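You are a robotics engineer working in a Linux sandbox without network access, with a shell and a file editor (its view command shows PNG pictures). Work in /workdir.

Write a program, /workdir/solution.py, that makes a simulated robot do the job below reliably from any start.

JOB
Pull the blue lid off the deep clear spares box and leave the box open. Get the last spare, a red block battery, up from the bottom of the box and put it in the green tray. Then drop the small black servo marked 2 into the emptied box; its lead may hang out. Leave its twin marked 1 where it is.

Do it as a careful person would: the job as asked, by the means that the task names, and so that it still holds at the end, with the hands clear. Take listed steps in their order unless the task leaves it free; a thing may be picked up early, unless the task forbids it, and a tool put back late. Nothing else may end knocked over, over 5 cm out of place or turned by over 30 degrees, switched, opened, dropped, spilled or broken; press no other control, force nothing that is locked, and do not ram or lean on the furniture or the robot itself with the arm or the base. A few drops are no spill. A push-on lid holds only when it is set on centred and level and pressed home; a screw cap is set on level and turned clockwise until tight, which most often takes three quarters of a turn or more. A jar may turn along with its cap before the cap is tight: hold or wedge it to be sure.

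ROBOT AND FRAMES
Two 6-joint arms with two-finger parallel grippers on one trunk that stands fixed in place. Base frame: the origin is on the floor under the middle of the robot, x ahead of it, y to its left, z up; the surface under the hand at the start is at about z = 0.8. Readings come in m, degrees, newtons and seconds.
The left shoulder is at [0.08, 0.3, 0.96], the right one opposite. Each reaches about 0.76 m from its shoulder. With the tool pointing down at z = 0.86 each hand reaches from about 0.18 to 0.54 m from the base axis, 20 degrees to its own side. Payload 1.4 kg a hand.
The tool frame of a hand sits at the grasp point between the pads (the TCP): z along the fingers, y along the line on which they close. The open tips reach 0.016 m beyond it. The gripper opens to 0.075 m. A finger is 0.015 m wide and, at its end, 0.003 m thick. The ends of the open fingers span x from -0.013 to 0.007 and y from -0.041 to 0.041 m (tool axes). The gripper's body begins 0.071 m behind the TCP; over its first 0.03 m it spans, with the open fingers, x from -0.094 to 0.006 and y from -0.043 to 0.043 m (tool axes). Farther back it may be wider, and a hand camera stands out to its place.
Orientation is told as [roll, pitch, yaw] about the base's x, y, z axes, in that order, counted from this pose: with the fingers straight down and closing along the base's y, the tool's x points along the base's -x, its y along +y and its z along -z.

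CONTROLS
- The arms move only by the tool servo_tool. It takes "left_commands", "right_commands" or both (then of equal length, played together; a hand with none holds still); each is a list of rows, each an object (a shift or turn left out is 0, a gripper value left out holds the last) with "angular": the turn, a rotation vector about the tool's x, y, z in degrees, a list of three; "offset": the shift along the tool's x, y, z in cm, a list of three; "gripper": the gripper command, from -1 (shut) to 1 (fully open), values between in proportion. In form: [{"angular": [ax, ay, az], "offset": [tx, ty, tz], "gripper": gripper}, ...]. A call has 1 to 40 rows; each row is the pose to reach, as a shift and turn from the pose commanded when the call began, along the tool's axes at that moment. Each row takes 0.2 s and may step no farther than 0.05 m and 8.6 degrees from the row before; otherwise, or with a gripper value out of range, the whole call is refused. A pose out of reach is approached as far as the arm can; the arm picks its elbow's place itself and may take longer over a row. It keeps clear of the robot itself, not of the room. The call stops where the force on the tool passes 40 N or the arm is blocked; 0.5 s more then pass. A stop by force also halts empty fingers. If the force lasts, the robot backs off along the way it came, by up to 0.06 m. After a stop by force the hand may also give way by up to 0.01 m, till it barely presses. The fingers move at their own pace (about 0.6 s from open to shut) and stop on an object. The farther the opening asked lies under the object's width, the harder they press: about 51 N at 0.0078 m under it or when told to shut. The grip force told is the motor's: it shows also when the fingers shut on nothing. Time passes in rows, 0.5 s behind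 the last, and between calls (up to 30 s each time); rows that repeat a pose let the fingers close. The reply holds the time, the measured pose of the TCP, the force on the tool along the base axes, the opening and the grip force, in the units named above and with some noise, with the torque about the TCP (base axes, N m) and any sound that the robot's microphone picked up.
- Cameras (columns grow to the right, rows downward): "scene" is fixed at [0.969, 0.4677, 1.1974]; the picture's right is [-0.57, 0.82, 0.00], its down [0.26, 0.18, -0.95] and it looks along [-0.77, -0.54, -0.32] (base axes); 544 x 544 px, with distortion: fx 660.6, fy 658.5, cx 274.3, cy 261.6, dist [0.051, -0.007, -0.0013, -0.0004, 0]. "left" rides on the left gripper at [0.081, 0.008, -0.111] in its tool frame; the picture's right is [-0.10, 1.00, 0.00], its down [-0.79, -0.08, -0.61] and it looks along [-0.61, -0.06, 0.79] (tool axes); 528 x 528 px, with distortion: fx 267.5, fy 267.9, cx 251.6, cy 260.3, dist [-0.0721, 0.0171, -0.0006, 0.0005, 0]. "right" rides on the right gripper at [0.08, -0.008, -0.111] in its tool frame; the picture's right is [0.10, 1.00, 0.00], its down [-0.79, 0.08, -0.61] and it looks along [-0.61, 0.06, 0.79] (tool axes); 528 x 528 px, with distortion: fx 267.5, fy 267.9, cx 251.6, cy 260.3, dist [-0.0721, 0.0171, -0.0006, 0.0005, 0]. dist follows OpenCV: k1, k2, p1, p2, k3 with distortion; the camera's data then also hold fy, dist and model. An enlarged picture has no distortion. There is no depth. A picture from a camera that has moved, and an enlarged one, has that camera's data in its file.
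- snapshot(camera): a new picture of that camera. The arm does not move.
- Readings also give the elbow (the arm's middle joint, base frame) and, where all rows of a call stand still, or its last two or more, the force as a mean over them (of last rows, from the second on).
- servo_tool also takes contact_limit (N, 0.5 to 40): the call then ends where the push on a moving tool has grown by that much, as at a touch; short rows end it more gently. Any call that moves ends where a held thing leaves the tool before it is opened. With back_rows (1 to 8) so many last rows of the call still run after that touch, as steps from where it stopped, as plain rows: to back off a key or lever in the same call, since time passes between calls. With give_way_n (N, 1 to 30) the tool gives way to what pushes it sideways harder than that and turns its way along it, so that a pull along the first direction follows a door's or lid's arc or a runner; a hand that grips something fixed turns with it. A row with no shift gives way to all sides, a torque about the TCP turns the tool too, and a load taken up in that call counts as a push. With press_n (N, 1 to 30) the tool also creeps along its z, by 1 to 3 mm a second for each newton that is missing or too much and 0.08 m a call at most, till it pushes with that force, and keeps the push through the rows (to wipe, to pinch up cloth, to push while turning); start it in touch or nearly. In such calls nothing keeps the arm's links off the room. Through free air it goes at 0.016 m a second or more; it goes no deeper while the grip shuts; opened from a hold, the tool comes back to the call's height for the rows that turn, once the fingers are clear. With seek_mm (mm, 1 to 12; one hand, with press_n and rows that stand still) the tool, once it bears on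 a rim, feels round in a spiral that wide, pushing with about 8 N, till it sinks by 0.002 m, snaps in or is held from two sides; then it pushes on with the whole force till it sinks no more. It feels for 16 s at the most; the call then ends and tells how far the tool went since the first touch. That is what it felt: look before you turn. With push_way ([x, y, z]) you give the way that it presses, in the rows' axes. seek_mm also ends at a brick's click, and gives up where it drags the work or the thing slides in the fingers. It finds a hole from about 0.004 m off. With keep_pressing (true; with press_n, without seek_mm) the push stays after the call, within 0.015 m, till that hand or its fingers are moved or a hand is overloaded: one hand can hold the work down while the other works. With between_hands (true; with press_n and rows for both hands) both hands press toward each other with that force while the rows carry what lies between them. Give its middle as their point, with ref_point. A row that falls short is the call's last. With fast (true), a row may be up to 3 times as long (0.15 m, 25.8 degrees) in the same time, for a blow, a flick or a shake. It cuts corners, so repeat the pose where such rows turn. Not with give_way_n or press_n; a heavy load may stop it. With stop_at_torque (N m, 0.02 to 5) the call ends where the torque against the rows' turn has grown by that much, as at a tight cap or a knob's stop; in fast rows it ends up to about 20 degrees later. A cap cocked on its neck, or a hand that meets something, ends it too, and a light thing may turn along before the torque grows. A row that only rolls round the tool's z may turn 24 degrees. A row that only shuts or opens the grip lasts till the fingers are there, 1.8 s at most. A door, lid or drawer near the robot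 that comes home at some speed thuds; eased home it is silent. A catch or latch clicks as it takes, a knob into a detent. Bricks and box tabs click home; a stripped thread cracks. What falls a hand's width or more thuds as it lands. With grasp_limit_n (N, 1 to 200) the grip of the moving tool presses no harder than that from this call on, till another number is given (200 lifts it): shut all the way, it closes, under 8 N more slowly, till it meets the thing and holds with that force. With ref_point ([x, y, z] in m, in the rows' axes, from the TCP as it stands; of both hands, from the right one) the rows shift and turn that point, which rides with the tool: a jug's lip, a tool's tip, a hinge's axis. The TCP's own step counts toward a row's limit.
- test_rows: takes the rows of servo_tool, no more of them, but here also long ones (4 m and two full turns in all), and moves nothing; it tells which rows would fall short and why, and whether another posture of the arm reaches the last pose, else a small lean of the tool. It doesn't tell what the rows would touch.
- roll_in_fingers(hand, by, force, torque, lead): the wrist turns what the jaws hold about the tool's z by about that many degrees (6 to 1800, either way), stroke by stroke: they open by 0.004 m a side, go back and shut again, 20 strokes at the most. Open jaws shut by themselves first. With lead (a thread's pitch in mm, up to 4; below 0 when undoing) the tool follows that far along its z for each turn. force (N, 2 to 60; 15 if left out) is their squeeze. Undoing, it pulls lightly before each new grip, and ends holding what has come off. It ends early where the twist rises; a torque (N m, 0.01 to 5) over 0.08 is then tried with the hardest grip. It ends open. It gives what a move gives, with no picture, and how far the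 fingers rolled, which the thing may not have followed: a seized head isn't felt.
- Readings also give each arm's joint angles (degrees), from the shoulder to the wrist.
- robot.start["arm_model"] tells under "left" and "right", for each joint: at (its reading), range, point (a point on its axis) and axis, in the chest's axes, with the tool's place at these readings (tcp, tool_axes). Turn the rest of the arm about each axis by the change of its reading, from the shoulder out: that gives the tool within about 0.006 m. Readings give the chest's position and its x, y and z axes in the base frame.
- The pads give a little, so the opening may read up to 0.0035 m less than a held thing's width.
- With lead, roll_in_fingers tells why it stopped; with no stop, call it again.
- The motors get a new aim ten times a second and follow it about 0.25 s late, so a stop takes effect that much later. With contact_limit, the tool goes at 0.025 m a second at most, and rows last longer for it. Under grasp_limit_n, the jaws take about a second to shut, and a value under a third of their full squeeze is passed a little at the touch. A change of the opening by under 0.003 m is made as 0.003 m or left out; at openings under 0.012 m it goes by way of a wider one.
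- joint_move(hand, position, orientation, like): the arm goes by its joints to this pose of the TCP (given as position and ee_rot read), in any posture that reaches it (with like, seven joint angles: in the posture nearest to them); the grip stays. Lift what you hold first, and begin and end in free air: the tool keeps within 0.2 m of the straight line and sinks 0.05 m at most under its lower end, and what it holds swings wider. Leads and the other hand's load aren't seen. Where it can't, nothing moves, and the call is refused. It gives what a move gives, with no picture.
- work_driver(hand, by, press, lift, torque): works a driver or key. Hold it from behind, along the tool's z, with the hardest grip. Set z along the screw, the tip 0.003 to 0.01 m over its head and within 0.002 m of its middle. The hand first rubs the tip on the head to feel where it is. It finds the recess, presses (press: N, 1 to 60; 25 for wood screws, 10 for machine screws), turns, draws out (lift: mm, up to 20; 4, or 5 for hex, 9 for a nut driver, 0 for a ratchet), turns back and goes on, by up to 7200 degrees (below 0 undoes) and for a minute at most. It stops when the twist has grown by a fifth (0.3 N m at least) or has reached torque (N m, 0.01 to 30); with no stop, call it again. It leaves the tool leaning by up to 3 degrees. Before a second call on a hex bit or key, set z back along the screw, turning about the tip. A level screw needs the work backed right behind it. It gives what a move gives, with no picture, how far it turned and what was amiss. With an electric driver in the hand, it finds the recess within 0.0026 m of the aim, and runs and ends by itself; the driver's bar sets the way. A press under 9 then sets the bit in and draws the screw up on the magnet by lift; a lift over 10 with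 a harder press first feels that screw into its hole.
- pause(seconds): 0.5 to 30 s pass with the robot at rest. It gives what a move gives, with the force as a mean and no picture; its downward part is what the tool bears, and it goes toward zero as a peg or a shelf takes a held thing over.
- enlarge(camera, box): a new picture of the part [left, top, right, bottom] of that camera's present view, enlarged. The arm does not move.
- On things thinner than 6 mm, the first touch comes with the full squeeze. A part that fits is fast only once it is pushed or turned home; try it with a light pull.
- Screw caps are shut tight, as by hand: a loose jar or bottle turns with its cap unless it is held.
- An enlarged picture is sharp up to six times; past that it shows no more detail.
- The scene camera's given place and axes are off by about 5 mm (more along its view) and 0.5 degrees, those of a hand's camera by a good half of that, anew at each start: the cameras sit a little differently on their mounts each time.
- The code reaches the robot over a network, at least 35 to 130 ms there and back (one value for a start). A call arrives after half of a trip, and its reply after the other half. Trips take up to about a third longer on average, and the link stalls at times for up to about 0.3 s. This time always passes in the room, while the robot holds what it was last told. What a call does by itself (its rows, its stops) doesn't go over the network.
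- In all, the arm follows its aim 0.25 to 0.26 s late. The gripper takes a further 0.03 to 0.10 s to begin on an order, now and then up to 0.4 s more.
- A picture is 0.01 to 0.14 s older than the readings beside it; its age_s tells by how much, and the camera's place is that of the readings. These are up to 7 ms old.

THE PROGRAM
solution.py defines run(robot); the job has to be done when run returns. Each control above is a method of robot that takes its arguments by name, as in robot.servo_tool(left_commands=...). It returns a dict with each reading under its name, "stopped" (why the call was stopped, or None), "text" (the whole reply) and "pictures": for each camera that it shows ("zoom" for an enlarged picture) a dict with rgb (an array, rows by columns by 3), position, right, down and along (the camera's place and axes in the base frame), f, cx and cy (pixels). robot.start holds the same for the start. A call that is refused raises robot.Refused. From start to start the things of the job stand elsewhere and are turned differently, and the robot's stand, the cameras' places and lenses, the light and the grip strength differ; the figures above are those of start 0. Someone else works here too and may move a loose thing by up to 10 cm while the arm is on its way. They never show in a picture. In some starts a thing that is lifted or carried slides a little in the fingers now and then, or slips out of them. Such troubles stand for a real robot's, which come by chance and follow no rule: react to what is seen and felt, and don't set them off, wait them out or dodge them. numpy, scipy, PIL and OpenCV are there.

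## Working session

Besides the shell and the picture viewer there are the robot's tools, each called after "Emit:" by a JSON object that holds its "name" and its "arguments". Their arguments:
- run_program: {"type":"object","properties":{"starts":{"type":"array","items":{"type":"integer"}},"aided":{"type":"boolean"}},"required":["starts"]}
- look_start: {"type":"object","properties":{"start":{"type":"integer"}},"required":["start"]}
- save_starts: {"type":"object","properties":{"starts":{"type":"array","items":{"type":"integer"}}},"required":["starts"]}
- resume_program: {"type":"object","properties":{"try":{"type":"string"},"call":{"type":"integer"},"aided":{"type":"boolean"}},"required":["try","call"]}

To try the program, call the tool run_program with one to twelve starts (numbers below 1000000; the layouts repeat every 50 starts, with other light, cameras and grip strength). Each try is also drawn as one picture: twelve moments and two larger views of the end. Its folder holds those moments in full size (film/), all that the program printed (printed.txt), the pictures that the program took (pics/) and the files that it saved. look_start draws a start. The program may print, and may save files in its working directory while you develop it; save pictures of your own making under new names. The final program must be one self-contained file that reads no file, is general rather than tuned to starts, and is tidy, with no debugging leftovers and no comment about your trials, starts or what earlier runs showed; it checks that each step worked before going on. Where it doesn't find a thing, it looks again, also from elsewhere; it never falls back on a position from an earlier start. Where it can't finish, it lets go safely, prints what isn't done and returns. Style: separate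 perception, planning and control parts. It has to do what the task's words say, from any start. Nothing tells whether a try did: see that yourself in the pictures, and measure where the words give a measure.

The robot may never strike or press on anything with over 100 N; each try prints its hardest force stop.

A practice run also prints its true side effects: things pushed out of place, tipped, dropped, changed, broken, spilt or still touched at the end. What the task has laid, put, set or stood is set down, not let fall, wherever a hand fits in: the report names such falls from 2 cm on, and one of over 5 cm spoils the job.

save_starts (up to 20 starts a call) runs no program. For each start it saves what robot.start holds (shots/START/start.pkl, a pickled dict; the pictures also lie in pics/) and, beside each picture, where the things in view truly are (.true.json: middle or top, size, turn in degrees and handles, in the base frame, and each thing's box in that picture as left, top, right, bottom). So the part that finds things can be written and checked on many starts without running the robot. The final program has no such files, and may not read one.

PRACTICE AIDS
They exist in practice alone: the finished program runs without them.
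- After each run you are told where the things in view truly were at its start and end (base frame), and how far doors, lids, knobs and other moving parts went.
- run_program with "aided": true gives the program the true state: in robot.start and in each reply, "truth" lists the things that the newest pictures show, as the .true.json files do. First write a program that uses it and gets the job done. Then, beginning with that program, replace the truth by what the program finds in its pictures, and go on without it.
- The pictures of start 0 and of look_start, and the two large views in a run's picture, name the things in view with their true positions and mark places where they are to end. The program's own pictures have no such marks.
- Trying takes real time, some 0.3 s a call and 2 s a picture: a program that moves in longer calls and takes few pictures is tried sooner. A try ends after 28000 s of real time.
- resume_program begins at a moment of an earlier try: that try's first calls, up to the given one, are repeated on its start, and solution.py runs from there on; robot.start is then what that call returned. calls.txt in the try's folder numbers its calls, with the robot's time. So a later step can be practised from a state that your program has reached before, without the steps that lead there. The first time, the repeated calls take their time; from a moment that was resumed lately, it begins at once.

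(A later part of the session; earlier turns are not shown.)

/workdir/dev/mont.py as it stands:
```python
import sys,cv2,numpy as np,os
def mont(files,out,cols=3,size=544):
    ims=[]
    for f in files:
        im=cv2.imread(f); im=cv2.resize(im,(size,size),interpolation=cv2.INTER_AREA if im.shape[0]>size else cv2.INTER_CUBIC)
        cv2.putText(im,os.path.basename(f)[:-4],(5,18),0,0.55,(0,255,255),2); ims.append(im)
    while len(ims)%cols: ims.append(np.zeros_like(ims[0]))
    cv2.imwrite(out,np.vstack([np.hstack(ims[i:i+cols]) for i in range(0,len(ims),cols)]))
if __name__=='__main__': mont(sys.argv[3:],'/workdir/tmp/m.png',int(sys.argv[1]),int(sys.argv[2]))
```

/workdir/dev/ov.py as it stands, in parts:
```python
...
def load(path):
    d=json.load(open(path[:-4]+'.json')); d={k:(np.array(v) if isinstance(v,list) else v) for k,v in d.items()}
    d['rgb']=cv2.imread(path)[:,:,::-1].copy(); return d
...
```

```bash
cd /workdir && sed -n 420,520p src/2_perception.py; cat src/3_planning.py src/4_control.py
```

```text
        self.looked_from[hand] = joints

        def place_camera(offsets, slack):
            position, axes = self.kinematics[hand].forward(joints + offsets + slack)
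            return position + axes @ self.seats[hand][0], axes @ self.seats[hand][1]

        return View(picture, self.gains[hand], [hand, hand + " slack"], place_camera).aim(self.belief)

    def sight(self, view, name):
        """Looks for a thing in a view, and tells whether it is where it was believed to be."""
        outlines = self.OUTLINES[name](view.aim(self.belief))
        if name in self.known:
            fits = [self._fit(view, name, self.known[name], copy.deepcopy(self.belief), outline, 0.2)
                    for outline in outlines]
            if self._adopt(name, fits):
                return STEADY
        fits = [self._fit(view, name, posture, belief, outline, 0.55)
                for outline in outlines for posture in self.postures[name]
                for belief in self._guesses(view, name, posture, outline)]
        return MOVED if self._adopt(name, fits) else MISSED

    def _guesses(self, view, name, posture, outline):
        """Beliefs that put a thing roughly where an outline is."""
        spots = view.on_level(outline.pixels, posture.base + posture.marks[:, 2].mean())
        middle, sides, yaw = cv2.minAreaRect(np.float32(spots[:, :2]))
        length, _, height = np.ptp(posture.marks, axis=0)
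        if 0.5 * length < max(sides) < 1.5 * length + 2.5 * height:
            for way in yaw + np.arange(0, 180, 45) if outline.yaw is None else [outline.yaw]:
                belief = copy.deepcopy(self.belief)
                belief.reset(name, [*middle, posture.base, way, 0, 0], np.diag(posture.spread ** 2))
                yield belief

    @staticmethod
    def _fit(view, name, posture, belief, outline, least_share):
        """Fits a thing to an outline; gives a cost, which is infinite for a bad fit."""
        points, names = view.unbend(outline.pixels), view.unknowns + [name]

        def silhouette(*values):
            return pinhole(view.place_camera(*values[:-1]), Body(posture.shape, values[-1]).to_base(posture.marks))

        misses, surprise = belief.update(names, lambda *at: outside_hull(silhouette(*at), points) * HAND_FOCUS)
        misfit = np.percentile(np.abs(misses), 60)
        middle = silhouette(*[belief[group] for group in names]).mean(axis=0)
        share = len(np.unique(bearing(points[np.abs(misses) < 1] - middle) // 22.5)) / 16
        good = misfit < 0.75 and surprise < 45 and share > least_share
        if good or least_share < 0.5: note(f"fit {name} {view.unknowns[0]} n={len(points)} misfit={misfit:.2f} surprise={surprise:.1f} share={share:.2f} h={posture.shape.height} {belief[name].round(4)}")  # DEV
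        doubt = 5 * (posture is LID_ASKEW)
        return (30 * misfit + surprise + doubt - 20 * share if good else np.inf), posture, belief

    def _adopt(self, name, fits):
        cost, posture, belief = min(fits, key=lambda fit: fit[0], default=(np.inf, None, None))
        if np.isfinite(cost):
            self.known[name], self.belief = posture, belief
        return np.isfinite(cost)


class Clutter:
    """A map of where the table has not been seen bare; low things may lie there."""

    CORNER, CELL, CELLS, HEIGHT = np.array([0.1, -0.65]), 0.004, (190, 325), 0.016

    def __init__(self, world):
        cells = np.moveaxis(np.indices(self.CELLS), 0, -1) * self.CELL + self.CORNER
        spots = np.insert(cells, 2, TABLE, axis=-1)
        self.bare = np.zeros(self.CELLS, bool)
        for view in world.wide_views:
            hue, sat, value = view.aim(world.belief).colours()
            wooden = (hue > 24) & (hue < 52) & (sat > 0.11) & (sat < 0.45) & (value > 55)
            pixels, rays = view.project(spots), spots - view.pose[0]
            steep = -rays[..., 2] > 0.35 * norm(rays)
            self.bare |= steep & view.holds(pixels) & (sample(np.float32(wooden), pixels) > 0.9)
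        specks = ~self.bare & ~ndimage.binary_opening(~self.bare, np.ones((1, 2))) \
            & ~ndimage.binary_opening(~self.bare, np.ones((2, 1)))
        self.bare |= specks
        self.room = (ndimage.distance_transform_edt(np.pad(self.bare, 1))[1:-1, 1:-1]
                     - ndimage.distance_transform_edt(~self.bare)) * self.CELL

    def beside(self, points):
        return sample(self.room.T, (points[..., :2] - self.CORNER) / self.CELL)

    def distance(self, points):
        return np.maximum(self.beside(points), points[..., 2] - TABLE - self.HEIGHT)


# ======================================================================================
# Planning
# ======================================================================================

PINCH_OPENING = 0.03
HOLD_TILT, HOLD_HEIGHT = -36, 0.018  # the holding hand leans in under the end of the lid
HOLD_READY, HOLD_HOME = 0.1, 0.058  # its distance from the box's middle, before and in the hold


class Setback(Exception):
    """A step has not gone as planned; it may be tried again after a new look."""


def pick(poses, index):
    return poses[0][index], poses[1][index]


def cheapest(costs, what):
    best = int(np.argmin(costs))
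    if not np.isfinite(costs[best]):
        raise Setback(f"found no way to {what}")
    return best


def shortfall(room, least, ample):
    """A cost that rises from 0 at ample room to 1 at the least, and is infinite below that."""
    return np.where(room < least, np.inf, np.clip((ample - room) / (ample - least), 0, None) ** 2)


def clearance(points, obstacles):
    """The least distance of each set of points from any of the obstacles."""
    return np.min([obstacle.distance(points).min(axis=-1) for obstacle in obstacles + [ROBOT_BAR]], axis=0)


def headroom(points):
    return points[..., 2].min(axis=-1) - TABLE


class Planner:
    """Chooses poses and ways from what the world holds."""

    def __init__(self, world):
        self.world, self.kinematics = world, world.kinematics

    def strain(self, hand, poses):
        """The cost of coming near the joint limits, in truth or by the readings."""
        arm, belief = self.kinematics[hand], self.world.belief
        joints, (low, high) = arm.solve(poses), arm.limits.T.copy()
        low[2] = arm.straight_elbow + 6
        room = np.min([np.minimum(at - low, high - at) for at in (joints, joints - belief[hand])], axis=0)
        return shortfall(room - np.minimum(1.5 * belief.spread(hand), 8) * [1, 1, 0, 1, 1, 1], 3, 30).sum(axis=-1)

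    def parking(self, hand):
        side = self.kinematics[hand].side
        return np.array([0.33, 0.42 * side, TABLE + 0.17]), attitude(20 * side, 10)

    def route(self, hand, start, goal, shell):
        """Joint angles from one posture to another, raised at the shoulder to clear everything."""
        arm, obstacles = self.kinematics[hand], self.world.bodies()
        steps = int(np.ceil(max(np.abs(goal - start).max() / 3, 8)))
        share = np.linspace(0, 1, steps + 1)
        direct = start + share[:, None] * (goal - start)
        arch = np.sin(np.pi * share)[:, None] ** 0.5 * [0, 1, 0, 0, 0, 0]
        for lift in range(0, 42, 2):
            points = carried(arm.forward(direct - lift * arch), shell)
            room = np.minimum(clearance(points, obstacles), headroom(points) - Clutter.HEIGHT)
            wanted = np.minimum(room[0] + 0.1 * share, room[-1] + 0.1 * (1 - share)) - 0.002
            if np.all(room >= np.minimum(wanted, 0.025)):
                return (direct - lift * arch)[1:]
        raise Setback(f"found no free way for the {hand} arm")

    def viewpoint(self, hand, target, distance, swing=0, slant=25):
        """A pose that shows a target clear of the fingers.

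        If it can, the camera looks at that slant from straight down, and swung by so much
        from the arm's own direction.
        """
        toward = bearing(target - self.kinematics[hand].base)
        turned, tilt, reach = combinations(np.arange(-60, 61, 10), np.arange(-15, 51, 5), (1, 1.2, 1.5, 1.9))
        axes = attitude(toward + turned, tilt)
        sight = turn("y", -13) @ UP * (distance * reach)[:, None]
        poses = target - rotate(axes, sight + self.world.seats[hand][0]), axes
        points = carried(poses, hand_points(hand, FULL_OPENING))
        room = np.minimum(clearance(points, self.world.bodies()), headroom(points) - 0.02)
        costs = (self.strain(hand, poses) + shortfall(room, 0.03, 0.05) + 3 * (reach - 1)
                 + ((turned - swing) / 40) ** 2 + ((tilt + 13 - slant) / 25) ** 2)
        return pick(poses, cheapest(costs, f"look with the {hand} hand"))

    @staticmethod
    def hold(lid, end, distance, height=HOLD_HEIGHT):
        """The pose of the hand that takes the box by one end, low down where it is narrow."""
        position = lid.to_base([end * distance, 0, 0]) * [1, 1, 0] + (TABLE + height) * UP
        return position, attitude(bearing(end * lid.axes[:, 0]), HOLD_TILT)

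    @staticmethod
    def pinch(lid, end, side, tilt):
        """The pose of the hand whose fingers stand on the lid, astride the rim of a long side."""
        axes = lid.axes @ attitude(90 - 90 * end, tilt)
        depth = -(finger_points(0) @ attitude(0, tilt).T)[:, 2].min()
        return lid.to_base([end * 0.005, side * (LID.half[1] - LID_RIM), LID_RECESS + depth]), axes

    def lid_pull(self):
        """Which hand holds which end of the shut box, and how the other one pinches the lid."""
        lid, others = self.world.body("lid"), self.world.bodies("lid", "box", "battery")
        options, costs = [], []
        for holder, puller in (("right", "left"), ("left", "right")):
            for end, side, tilt in zip(*combinations((-1, 1), (-1, 1), (44, 48, 52, 56))):
                hold, pinch = self.hold(lid, end, HOLD_HOME), self.pinch(lid, end, side, tilt)
                ready = self.hold(lid, end, HOLD_READY)
                room = min(clearance(carried(ready, hand_points(holder, FULL_OPENING)), others),
                           clearance(carried(pinch, hand_points(puller, PINCH_OPENING)), others))
                crossed = end * lid.axes[1, 0] * self.kinematics[holder].side < -0.3
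                options.append((holder, puller, end, side, tilt))
                costs.append(self.strain(holder, hold) + self.strain(holder, ready) + self.strain(puller, pinch)
                             + shortfall(room, 0.003, 0.02) + ((tilt - 48) / 12) ** 2 + (np.inf if crossed else 0))
        return options[cheapest(costs, "hold the box and pinch its lid")]

    def lid_rest(self, hand, lid, pinch, avoid):
        """The pose that lays the pinched lid on bare table, well away from the given spots."""
        clutter = Clutter(self.world)
        obstacles = self.world.bodies("lid")
        x, y, swing = combinations(np.arange(0.25, 0.62, 0.02), np.arange(-0.54, 0.55, 0.02), np.arange(-90, 91, 30))
        keep = clutter.beside(np.c_[x, y]) > LID.half[1]
        spots, axes = np.c_[x, y, 0 * x + TABLE][keep], turn("z", lid.yaw + swing[keep])
        if not keep.any():
            raise Setback("found no bare table for the lid")
        poses = spots + axes @ lid.to_own(pinch[0]), axes @ lid.axes.T @ pinch[1]
        edge = carried((spots, axes), LID.skin())
        hand_room = clearance(carried(poses, hand_points(hand, PINCH_OPENING)), obstacles + [clutter])
        costs = (self.strain(hand, poses) + shortfall(clutter.beside(edge).min(axis=1), 0.004, 0.03)
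                 + 2 * shortfall(clearance(edge, obstacles), 0.015, 0.07) + shortfall(hand_room, 0.005, 0.03)
                 + sum(3 * shortfall(norm(spots - spot), 0.1, 0.25) for spot in avoid)
                 + 1.5 * norm(spots - lid.position) + (swing[keep] / 120) ** 2)
        return pick(poses, cheapest(costs, "lay the lid down"))


# ======================================================================================
# Control
# ======================================================================================

DEAD_BAND = np.array([0.22, 0.8, 0.45, 0.35, 0.35, 0.38])  # how far each joint trails its aim


class Link:
    """The robot, with the readings of its latest reply."""

    def __init__(self, robot):
        self.robot, self.readings = robot, robot.start

    def move(self, **arguments):
        self.readings = self.robot.servo_tool(**arguments)
        return self.readings

    def snapshot(self, camera):
        return self.robot.snapshot(camera=camera)["pictures"][camera]

    def enlarge(self, camera, box):
        return self.robot.enlarge(camera=camera, box=[int(side) for side in box])["pictures"]["zoom"]


class Arm:
    """Moves one hand to true poses, making up for reading errors and joint friction."""

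    def __init__(self, link, world, hand):
        self.link, self.world, self.hand = link, world, hand
        self.kinematics = world.kinematics[hand]
        self.aim = self.read_pose()
        self.bands = np.array([DEAD_BAND, DEAD_BAND])  # for rising and for falling angles

    def read(self, name):
        return self.link.readings[f"{self.hand}_{name}"]

    def read_pose(self):
        axes = Rotation.from_euler("xyz", self.read("ee_rot"), degrees=True).as_matrix()
        return np.array(self.read("position")), axes @ FINGERS_DOWN

    def read_joints(self):
        return self.kinematics.fit(np.array(self.read("joint angles"))[JOINTS], self.read_pose())

    def joints(self):
        return self.read_joints() + self.world.offsets(self.hand)

    def pose(self):
        return self.kinematics.forward(self.joints())

    def command(self, poses, opening=None, **options):
        """Plays poses as the robot reads them, in as many rows and calls as that takes."""
        rows, last = [], self.aim
        for pose in zip(*poses):
            size = max(norm(pose[0] - last[0]) / 0.04, norm(rotation_vector(last[1].T @ pose[1])) / 7)
            rows += zip(*straight_path(last, pose, int(size) + 1))
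            last = pose
        grip = {} if opening is None else {"gripper": float(np.clip(2 * opening / FULL_OPENING - 1, -1, 1))}
        while rows:
            position, axes = self.aim
            turns = rotation_vector(axes.T @ np.array([pose[1] for pose in rows[:40]]))
            count = max(1, int(np.cumprod(norm(turns) < 90).sum()))
            commands = [{"offset": (100 * (pose[0] - position) @ axes).tolist(), "angular": swing.tolist(), **grip}
                        for pose, swing in zip(rows[:count], turns)]
            stopped = self.link.move(**{self.hand + "_commands": commands}, **options)["stopped"]
            note(self.status(), 2)  # DEV
            if stopped:
                self.aim = self.read_pose()
                raise Setback(f"the {self.hand} arm stopped: {stopped}")
            self.aim, rows = rows[count - 1], rows[count:]

    def status(self):  # DEV
        p, R = self.pose()  # DEV
        heard = [l for l in self.link.readings['text'].split('\n') if 'heard' in l]  # DEV
        return f"{self.link.readings['time']:.1f} {self.hand[0]} {p.round(4)} F={self.read('force')} op={self.read('opening')} gf={self.read('gripper_force')} q={self.read_joints().round(0)} {self.link.readings['stopped'] or ''} {heard or ''}"  # DEV
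        # DEV
    def follow(self, path, opening=None):
        """Goes through true joint angles, each aim leading by its joint's dead band."""
        reached, way, aims = self.joints(), np.zeros(6), []
        for joints in path:
            moves = np.abs(joints - reached) > 0.04
            way, reached = np.where(moves, np.sign(joints - reached), way), np.where(moves, joints, reached)
            aims.append(joints - self.world.offsets(self.hand) + way * np.where(way > 0, *self.bands))
        aims = np.array(aims + aims[-1:])
        aims[:, 2] = np.maximum(aims[:, 2], self.kinematics.straight_elbow + 4)
        self.command(self.kinematics.forward(aims), opening)
        if norm(self.pose()[0] - self.kinematics.forward(path[-1])[0]) < 0.005:
            lag = np.clip((aims[-1] - self.read_joints()) * way, 0, 2 * DEAD_BAND)
            self.bands += 0.3 * (lag - self.bands) * [way > 0, way < 0]

    def line(self, pose, step=0.02, opening=None):
        start = self.pose()
        size = max(norm(pose[0] - start[0]), norm(rotation_vector(start[1].T @ pose[1])) / 250)
        self.follow(self.kinematics.solve(straight_path(start, pose, int(size / step) + 1)), opening)

    def settle(self, pose, opening=None):
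        """Goes to a pose in free air, and corrects the remaining miss."""
        for _ in range(3):
            self.line(pose, opening=opening)
            if norm(self.pose()[0] - pose[0]) < 0.0012:
                break

    def nudge(self, shift, rows=2):
        """Shifts the aim, wherever the hand has got to; what holds the hand back is pushed on."""
        self.command(straight_path(self.aim, shifted(self.aim, shift), rows))

    def grip(self, opening, force=200):
        self.command(straight_path(self.aim, self.aim, 6), opening, grasp_limit_n=force)
        return self.read("opening")

    def heard(self, sound):
        return any(sound in line for line in self.link.readings["text"].splitlines() if "heard" in line)
```

```bash
cd /workdir && cat src/5_job.py; echo ------; cat dev/j2.py; echo -----; cat dev/lib.py dev/devtools.py; cat dev/t7.py
```

```text
# ======================================================================================
# The job
# ======================================================================================

HANDS = ("left", "right")
EMPTY = 0.004  # fingers that shut farther than this hold nothing
OUTLOOKS = [(1.0, 0, 25), (1.15, -30, 35), (1.4, 30, 15)]  # distance factor, swing and slant
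SEARCH_SPOTS = [("left", 0.42, 0.15), ("right", 0.42, -0.15), ("left", 0.6, 0.05),
                ("left", 0.45, 0.38), ("right", 0.45, -0.38), ("right", 0.6, -0.15)]


@dataclass
class Load:
    """A thing in a hand: its skin in tool axes, and where and how it was taken."""

    name: str
    skin: np.ndarray
    taken_at: tuple
    opening: float


class Job:
    def __init__(self, robot):
        self.link = Link(robot)
        self.world = World(robot.start, {hand: Kinematics(robot.start, hand) for hand in HANDS})
        self.planner = Planner(self.world)
        self.arms = {hand: Arm(self.link, self.world, hand) for hand in HANDS}
        self.loads, self.parked = {}, set()

    # Moving

    def travel(self, hand, pose, opening=None):
        arm = self.arms[hand]
        shell = hand_points(hand, max(opening or 0, arm.read("opening")))
        if hand in self.loads:
            shell = np.vstack([shell, self.loads[hand].skin])
        self.parked.discard(hand)
        arm.follow(self.planner.route(hand, arm.joints(), arm.kinematics.solve(pose), shell), opening)

    def park(self, *hands):
        for hand in hands:
            if hand not in self.parked:
                self.travel(hand, self.planner.parking(hand))
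                self.parked.add(hand)

    def rise(self, hand, height):
        self.arms[hand].line(shifted(self.arms[hand].pose(), height * UP), 0.008)

    def take_up(self, hand, name, opening):
        """Counts a thing as part of the hand that has shut on it."""
        body, (position, axes) = self.world.body(name), self.arms[hand].pose()
        skin = (body.to_base(body.shape.skin()) - position) @ axes
        self.loads[hand] = Load(name, skin, (position, axes), opening)
        self.world.forget(name)

    def check_load(self, hand):
        if self.arms[hand].read("opening") < EMPTY:
            raise Setback(f"the {self.loads[hand].name} has slipped out of the {hand} hand")

    def set_down(self, hand, pose, press=0.005):
        """Carries the load to a pose, presses it lightly home, lets go and withdraws."""
        arm = self.arms[hand]
        self.travel(hand, shifted(pose, 0.03 * UP))
        self.check_load(hand)
        arm.settle(shifted(pose, 0.012 * UP))
        self.check_load(hand)
        arm.line(shifted(pose, -press * UP), 0.003)
        self.check_load(hand)
        arm.grip(self.loads.pop(hand).opening)
        self.rise(hand, 0.045)

    # Looking

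    def look(self, hand):
        view = self.world.hand_view(self.link.snapshot(hand), hand, self.arms[hand].read_joints())
        self.world.wide_views.append(view)
        return view

    def observe(self, hand, name, target, distance, swing=0, slant=25):
        self.park(*(other for other in HANDS if other != hand))
        self.travel(hand, self.planner.viewpoint(hand, target, distance, swing, slant), FULL_OPENING)
        return self.world.sight(self.look(hand), name)

    def revisit(self, hand, name, distance):
        """Looks at a thing's believed place, from other sides too, until a look bears it out."""
        return name in self.world.shapes and any(
            self.observe(hand, name, self.world.body(name).middle, distance * farther, swing, slant) == STEADY
            for farther, swing, slant in OUTLOOKS)

    def find(self, hand, name, distance=0.25):
        if self.revisit(hand, name, distance):
            return self.world.body(name)
        for searcher, x, y in SEARCH_SPOTS:
            seen = self.observe(searcher, name, np.array([x, y, TABLE]), 0.36) != MISSED
            if seen and self.revisit(hand, name, distance):
                return self.world.body(name)
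        raise Setback(f"the {name} is not to be seen")

    def confirm(self, hand, name):
        """Looks from where the hand is; the thing must still be in its place."""
        if self.world.sight(self.look(hand), name) != STEADY:
            raise Setback(f"the {name} is no longer where it was")
        return self.world.body(name)

    def survey(self):
        """Finds lid and tray, and with them how far the arms' readings are off."""
        pictures = self.link.robot.start["pictures"]
        views = [self.world.scene_view(pictures["scene"])]
        views += [self.world.hand_view(pictures[hand], hand, self.arms[hand].read_joints()) for hand in HANDS]
        self.world.wide_views += views
        for view in views:
            for name in ("lid", "tray"):
                self.world.sight(view, name)
        for hand in HANDS:
            self.arms[hand].line(shifted(self.arms[hand].pose(), 0.08 * UP))
        self.observe("left", "tray", np.array([0.45, 0.35, TABLE]), 0.33)
        self.find("left", "tray")
        self.find("left", "lid", 0.3)

    # The lid

    def pull_lid(self):
        """One hand holds the box while the other pulls the lid off and lays it down."""
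        self.observe("left", "lid", self.find("left", "lid").middle, 0.25, -30, 50)
        lid = self.find("right", "lid")
        holder, puller, end, side, tilt = self.planner.lid_pull()
        note(f"pull plan {holder, puller, end, side, tilt}")  # DEV
        self.park(puller)
        self.travel(holder, self.planner.hold(lid, end, HOLD_READY + 0.01, 0.13), FULL_OPENING)
        try:
            self.arms[holder].settle(self.planner.hold(self.confirm(holder, "lid"), end, HOLD_READY, 0.03))
            lid = self.confirm(holder, "lid")
            self.pinch_lid(puller, lambda body: self.planner.pinch(body, end, side, tilt))
            self.world.touched("lid")
            lid = self.confirm(holder, "lid")
            self.world.expect("box", BOX, lid.place - [0, 0, LID_SEAT, 0, 0, 0], [0.006, 0.006, 0.0003, 3, 0.1, 0.1])
            self.take_up(puller, "lid", PINCH_OPENING)
            self.hold_box(holder, lid, end)
            self.pop_lid(holder, puller)
            self.lay_lid(puller, lid)
        finally:
            self.leave_box(holder, lid, end)

    def pinch_lid(self, hand, pinch):
        arm = self.arms[hand]
        above = pinch(self.world.body("lid"))
        self.travel(hand, shifted(above, 0.02 * UP - 0.035 * above[1][:, 2]), PINCH_OPENING)
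        pose = pinch(self.confirm(hand, "lid"))
        arm.settle(shifted(pose, 0.013 * UP))
        arm.line(shifted(pose, -0.007 * UP), 0.003)
        if not 0.007 < arm.grip(0) < 0.016:
            raise Setback("the fingers have missed the rim of the lid")

    def hold_box(self, hand, lid, end):
        arm = self.arms[hand]
        arm.settle(self.planner.hold(lid, end, 0.088))
        for distance in (0.078, 0.07, 0.064, HOLD_HOME):
            arm.line(self.planner.hold(lid, end, distance), 0.003)
        if arm.grip(0) < 0.06:
            raise Setback("the fingers have missed the box")

    def pop_lid(self, holder, puller):
        arm = self.arms[puller]
        start = arm.pose()[0][2]
        for _ in range(22):
            arm.nudge(0.004 * UP)
            self.check_load(puller)
            if self.arms[holder].read("opening") < 0.06:
                raise Setback("the box has slipped out of the holding hand")
            if arm.heard("pop") or arm.pose()[0][2] > start + 0.025:
                arm.nudge(0.02 * UP, 5)
                return self.check_load(puller)
        raise Setback("the lid has not come off")

    def lay_lid(self, hand, lid):
        rest = self.planner.lid_rest(hand, lid, self.loads[hand].taken_at, [np.array([0.65, 0.05, TABLE])])
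        note(f"lid rest {rest[0]}")  # DEV
        self.set_down(hand, rest)

    def leave_box(self, hand, lid, end):
        arm = self.arms[hand]
        arm.grip(FULL_OPENING)
        arm.line(self.planner.hold(lid, end, HOLD_READY + 0.01), 0.004)
        self.rise(hand, 0.09)
------

def run(robot):
    job=Job(Recorder(robot)); W=job.world; P=job.planner; R=job.arms['right']; L=job.arms['left']
    job.survey()
    lid = job.find("right", "lid")
    holder, puller, end, side, tilt = P.lid_pull()
    job.travel(holder, P.hold(lid, end, HOLD_READY + 0.01, 0.13), FULL_OPENING)
    R.settle(P.hold(job.confirm(holder, "lid"), end, HOLD_READY, 0.03)); home = job.confirm(holder, "lid")
    def see():
        W.belief.loosen('lid',[.008,.008,0,4,0,0]); r=W.sight(job.look('right'),'lid'); lid=W.body('lid')
        a=lid.to_own(R.pose()[0])*[end,1,1]*1000+[0,0,51]
        return lid,f"{'' if r==STEADY else r}({a[0]:.1f} {a[1]:.1f} {a[2]:.1f})"
    for lat,force in [(0,200),(.002,200),(-.002,200),(0,15),(.004,15),(-.004,15)]:
        H=lambda d,h=.0185: shifted(P.hold(lid,end,d,h),lid.axes[:,1]*lat)
        try:
            lid,s=see(); R.line(H(.088),.004); R.line(H(.08),.003); lid,s=see(); out=f'lat{lat} f{force} '+s; l0=lid
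            for d in (.074,.068,.063,.057): R.line(H(d),.003); a=lid.to_own(R.pose()[0]); out+=f' {a[1]*1000:.1f}'
            lid,s=see(); out+=' '+s+f' pushed {(l0.to_own(lid.position)[:2]*1000).round(1)} {lid.yaw-l0.yaw:.1f}'
            op=R.grip(0,force); op2=R.grip(0); lid,s=see(); out+=f' -> {op} {op2} '+s
            if op2>.06: R.line(shifted(R.pose(),(home.position-lid.position)*[1,1,0]),.003); lid,s=see(); out+=' back '+s
            l0=lid; R.grip(FULL_OPENING); lat=0; R.line(H(.088),.004); lid,s=see(); out+=f' drag {(l0.to_own(lid.position)[:2]*1000).round(1)} {lid.yaw-l0.yaw:.1f}'
            print(out)
        except Setback as e: print(out,e); R.grip(FULL_OPENING); lid,s=see(); R.line(H(.09),.004)
-----
import pickle,sys,json,time,os,glob
exec(''.join(open('/workdir/'+f).read() for f in ['src/1_geometry.py','dev/devtools.py','src/2_perception.py','src/3_planning.py','src/4_control.py','src/5_job.py']))
VERBOSE=[False]
def note(t,level=1):
    LOG.append(t)
    if VERBOSE[0]: print(t)
def replies(run):
    out=[]; files=sorted(glob.glob(f'/workdir/runs/{run}/pics/*.png'))[3:]
    with open(f'/workdir/runs/{run}/replies.pkl','rb') as f:
        while True:
            try: name,args,r=pickle.load(f)
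            except EOFError: break
            for c,p in r['pictures'].items():
                p['file']=files.pop(0) if out else f'/workdir/runs/{run}/pics/000_{c}.png'; p['rgb']=cv2.imread(p['file'])[:,:,::-1].copy()
            out.append((name,args,r))
    return out
class Replay:
    class Refused(Exception): pass
    def __init__(s,run): s.R=replies(run); s.start=s.R[0][2]; s.i=0
    def __getattr__(s,name):
        def call(**a):
            s.i+=1
            if s.i>=len(s.R) or s.R[s.i][0]!=name: raise EOFError(f'replay diverged at {s.i}')
            return s.R[s.i][2]
        return call
def start(s):
    S=pickle.load(open(f'/workdir/shots/{s}/start.pkl','rb')); T={}
    for c in('scene','left','right'):
        for t in json.load(open(f'/workdir/shots/{s}/pics/000_{c}.true.json'))['things']:
            if 'centre' in t: T[t['name']]=t
    return S,T,World(S,{h:Kinematics(S,h) for h in('left','right')})
def save(path,ims,cols=3):
    ims=[np.clip(i,0,255).astype(np.uint8) for i in ims]; ims=[np.dstack([i]*3) if i.ndim==2 else i for i in ims]
    while len(ims)%cols: ims.append(np.zeros_like(ims[0]))
    cv2.imwrite(path,np.vstack([np.hstack(ims[i:i+cols]) for i in range(0,len(ims),cols)])[:,:,::-1])


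# DEV TOOLS
import pickle
np.set_printoptions(precision=4, suppress=True, linewidth=200)
LOG = []
def note(text, level=1):
    LOG.append(text)
    with open("log.txt", "a") as f: f.write(text + "\n")
class Recorder:
    def __init__(self, robot):
        self.robot, self.start, self.Refused, self.count = robot, robot.start, robot.Refused, 0
        self.pictures = 0; self.save("start", {}, robot.start)
    def save(self, name, args, reply):
        r = dict(reply); r["pictures"] = {c: {k: v for k, v in p.items() if k != "rgb"} for c, p in (reply.get("pictures") or {}).items()}
        with open("replies.pkl", "ab") as f: pickle.dump((name, args if name != "servo_tool" else None, r), f)
        if reply.get("pictures") and name != "start": self.pictures += 1; note(f"picture #{self.pictures} {list(reply['pictures'])}")
    def __getattr__(self, name):
        def call(**args):
            reply = getattr(self.robot, name)(**args); self.count += 1; self.save(name, args, reply); return reply
        return call
exec(open('/workdir/dev/lib.py').read())
data,mean,cov,index,_,bare=pickle.load(open('runs/020_start8/data.pkl','rb'))
S,T,W=start(8); W.belief.mean,W.belief.covariance,W.belief.index=mean,cov,index
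VERBOSE[0]=True; ims=[]
for d in data[:4]:
    v=W.hand_view(d['pic'],d['hand'],d['q']); im=v.rgb.copy()
    for n in('box','battery'):
        t=time.time(); print(n,W.sight(v,n),round(time.time()-t,2))
for d in data[4:]:
    v=W.hand_view(d['pic'],d['hand'],d['q']); print([m.round(3) for m,_ in teal_patches(v)])
    v=W.hand_view(d['zooms'][0],d['hand'],d['q'])
    for n in('servo','twin'): print(n,W.sight(v,n))
```

View /workdir/start0/pics/000_scene.png

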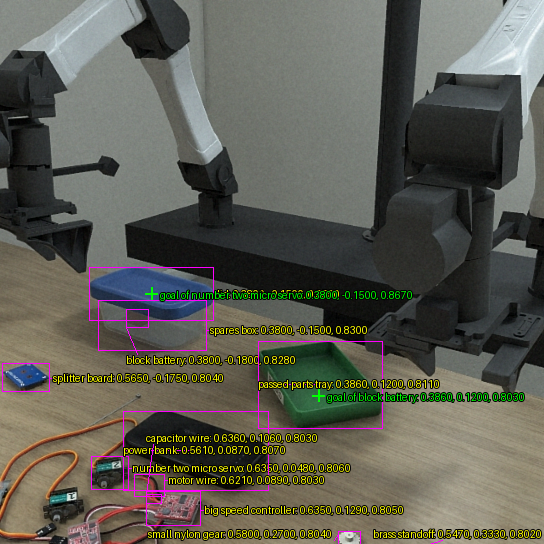

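```bash
cd /workdir && ls runs runs/020_start8 runs/020_start8/pics | head -80; cat dev/j1.py; cat shots/8/pics/000_scene.true.json | python3 -c "
import json,sys
for t in json.load(sys.stdin)['things']: print(t)"
```

```text
runs:
004_start2
005_start0
006_start0
007_start0
007_start13
007_start2
008_start0
009_start0
010_start0
011_start0
012_start0
013_start0
014_start0
014_start13
014_start2
015_start0
016_start0
017_start2
018_start2
019_start2
020_start1
020_start3
020_start8
021_start1
021_start3
021_start8
022_start1
022_start3
022_start8

runs/020_start8:
calls.txt
data.pkl
film
film.png
log.txt
pics
printed.txt
solution.py

runs/020_start8/pics:
000_left.json
000_left.png
000_right.json
000_right.png
000_scene.json
000_scene.png
006_left.json
006_left.png
009_left.json
009_left.png
011_left.json
011_left.png
014_left.json
014_left.png
016_left.json
016_left.png
019_left.json
019_left.png
024_right.json
024_right.png
028_right.json
028_right.png
033_right.json
033_right.png
037_left.json
037_left.png
044_right.json
044_right.png
093_right.json
093_right.png
095_right.json
095_right.png
099_left.json
099_left.png
102_left.json
102_left.png
104_left.json
104_left.png

import pickle
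def truth_of(job,name):
    r=job.link.robot.snapshot(camera='scene'); T=r['truth']; T=T['things'] if isinstance(T,dict) else T
    return {t['name']:t for t in T if 'centre' in t}
def run(robot):
    job=Job(robot); W=job.world; data=[]
    try:
        job.survey(); job.pull_lid()
    except Setback as e:
        print('SETBACK',e); return
    print('offsets',W.belief['left'].round(1),W.belief['right'].round(1))
    def shot(hand,target,dist,swing,slant,zooms=()):
        job.park(*(o for o in HANDS if o!=hand))
        job.travel(hand,job.planner.viewpoint(hand,np.array(target),dist,swing,slant),FULL_OPENING)
        r=robot.snapshot(camera=hand); pic=r['pictures'][hand]; q=job.arms[hand].read_joints(); v=W.hand_view(pic,hand,q); Z=[]
        for P,half in zooms:
            u=np.clip(v.project(np.array(P)),half,528-half); Z.append(job.link.enlarge(hand,[u[0]-half,u[1]-half,u[0]+half,u[1]+half]))
        data.append(dict(hand=hand,pic=pic,q=q,zooms=Z,truth=r.get('truth')))
    B=W.body('box').middle
    shot('right',B,.22,0,15); shot('right',B,.3,30,35); shot('left',B,.25,0,35); shot('left',B,.33,-20,45)
    S=B*[1,1,0]+[.255,.198,.812]
    shot('left',S,.33,0,40,[(S,44)]); shot('left',S,.22,-15,45,[(S,44)])
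    pickle.dump((data,W.belief.mean,W.belief.covariance,W.belief.index,[(v.rgb.astype(np.uint8),v.aim(W.belief).pose) for v in W.wide_views[:1]],Clutter(W).bare),open('data.pkl','wb'))
{'name': 'spares box', 'centre': [0.48, -0.1, 0.83], 'size': [0.162, 0.09, 0.061], 'yaw': -90.0, 'tilt': 0, 'foot_top_z': [0.8, 0.861], 'box': [168, 361, 285, 415]}
{'name': 'block battery', 'centre': [0.48, -0.13, 0.828], 'size': [0.026, 0.018, 0.048], 'yaw': -90.0, 'tilt': 0, 'foot_top_z': [0.804, 0.852], 'box': [196, 377, 219, 402]}
{'name': 'passed parts tray', 'top': [0.486, 0.127, 0.803], 'size': [0.136, 0.086], 'yaw': -99.0}
{'name': 'number two micro servo', 'centre': [0.735, 0.098, 0.806], 'size': [0.032, 0.012, 0.028], 'yaw': -39.0, 'tilt': 90, 'foot_top_z': [0.8, 0.812], 'box': [470, 416, 501, 439]}
{'name': 'passed parts tray', 'centre': [0.486, 0.127, 0.811], 'size': [0.15, 0.1, 0.022], 'yaw': -99.0, 'tilt': 0, 'foot_top_z': [0.8, 0.822], 'box': [303, 334, 418, 380]}
{'name': 'lid', 'centre': [0.48, -0.1, 0.859], 'size': [0.17, 0.098, 0.017], 'yaw': -90.0, 'tilt': 0, 'foot_top_z': [0.851, 0.868], 'box': [160, 330, 292, 382]}
{'name': 'wire offcut', 'centre': [0.65, -0.311, 0.801], 'size': [0.034, 0.01, 0.003], 'yaw': -80.0, 'tilt': 0, 'foot_top_z': [0.8, 0.802], 'box': [93, 505, 130, 522]}
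{'name': 'brass standoff', 'centre': [0.647, 0.383, 0.802], 'size': [0.026, 0.005, 0.005], 'yaw': -50.0, 'tilt': 0, 'foot_top_z': [0.8, 0.805], 'box': [553, 356, 559, 364]}
{'name': 'small nylon gear', 'centre': [0.68, 0.32, 0.804], 'size': [0.018, 0.018, 0.008], 'yaw': -90.0, 'tilt': 0, 'foot_top_z': [0.8, 0.808], 'box': [546, 371, 560, 379]}
{'name': 'wire offcut', 'centre': [0.685, -0.331, 0.801], 'size': [0.034, 0.01, 0.003], 'yaw': -30.0, 'tilt': 0, 'foot_top_z': [0.8, 0.802], 'box': [103, 530, 110, 548]}
{'name': 'power bank', 'centre': [0.661, 0.137, 0.807], 'size': [0.14, 0.068, 0.014], 'yaw': -84.0, 'tilt': 0, 'foot_top_z': [0.8, 0.814], 'box': [405, 373, 505, 423]}
{'name': 'splitter board', 'centre': [0.665, -0.125, 0.804], 'size': [0.05, 0.034, 0.008], 'yaw': -102.0, 'tilt': 0, 'foot_top_z': [0.8, 0.808], 'box': [264, 443, 320, 473]}
{'name': 'splitter board', 'centre': [0.74, -0.2, 0.804], 'size': [0.05, 0.034, 0.008], 'yaw': -82.0, 'tilt': 0, 'foot_top_z': [0.8, 0.808], 'box': [236, 498, 305, 544]}
{'name': 'big speed controller', 'centre': [0.735, 0.179, 0.805], 'size': [0.037, 0.03, 0.009], 'yaw': -63.0, 'tilt': 0, 'foot_top_z': [0.8, 0.809], 'box': [513, 401, 544, 423]}
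{'name': 'motor wire', 'centre': [0.721, 0.139, 0.803], 'corners': [[0.73, 0.163, 0.806], [0.73, 0.163, 0.806], [0.715, 0.122, 0.801], [0.721, 0.116, 0.802]], 'top_z': 0.806, 'box': [485, 411, 517, 419]}
{'name': 'motor wire', 'centre': [0.727, 0.141, 0.804], 'corners': [[0.739, 0.168, 0.807], [0.739, 0.168, 0.807], [0.72, 0.122, 0.801], [0.727, 0.116, 0.802]], 'top_z': 0.807, 'box': [490, 412, 526, 419]}
```

```bash
cd /workdir && ls runs/020_start8/pics | tail -16; python3 dev/mont.py 3 528 $(ls runs/020_start8/pics/*.png | tail -8)
```

```text
093_right.json
093_right.png
095_right.json
095_right.png
099_left.json
099_left.png
102_left.json
102_left.png
104_left.json
104_left.png
105_zoom.json
105_zoom.png
107_left.json
107_left.png
108_zoom.json
108_zoom.png
```

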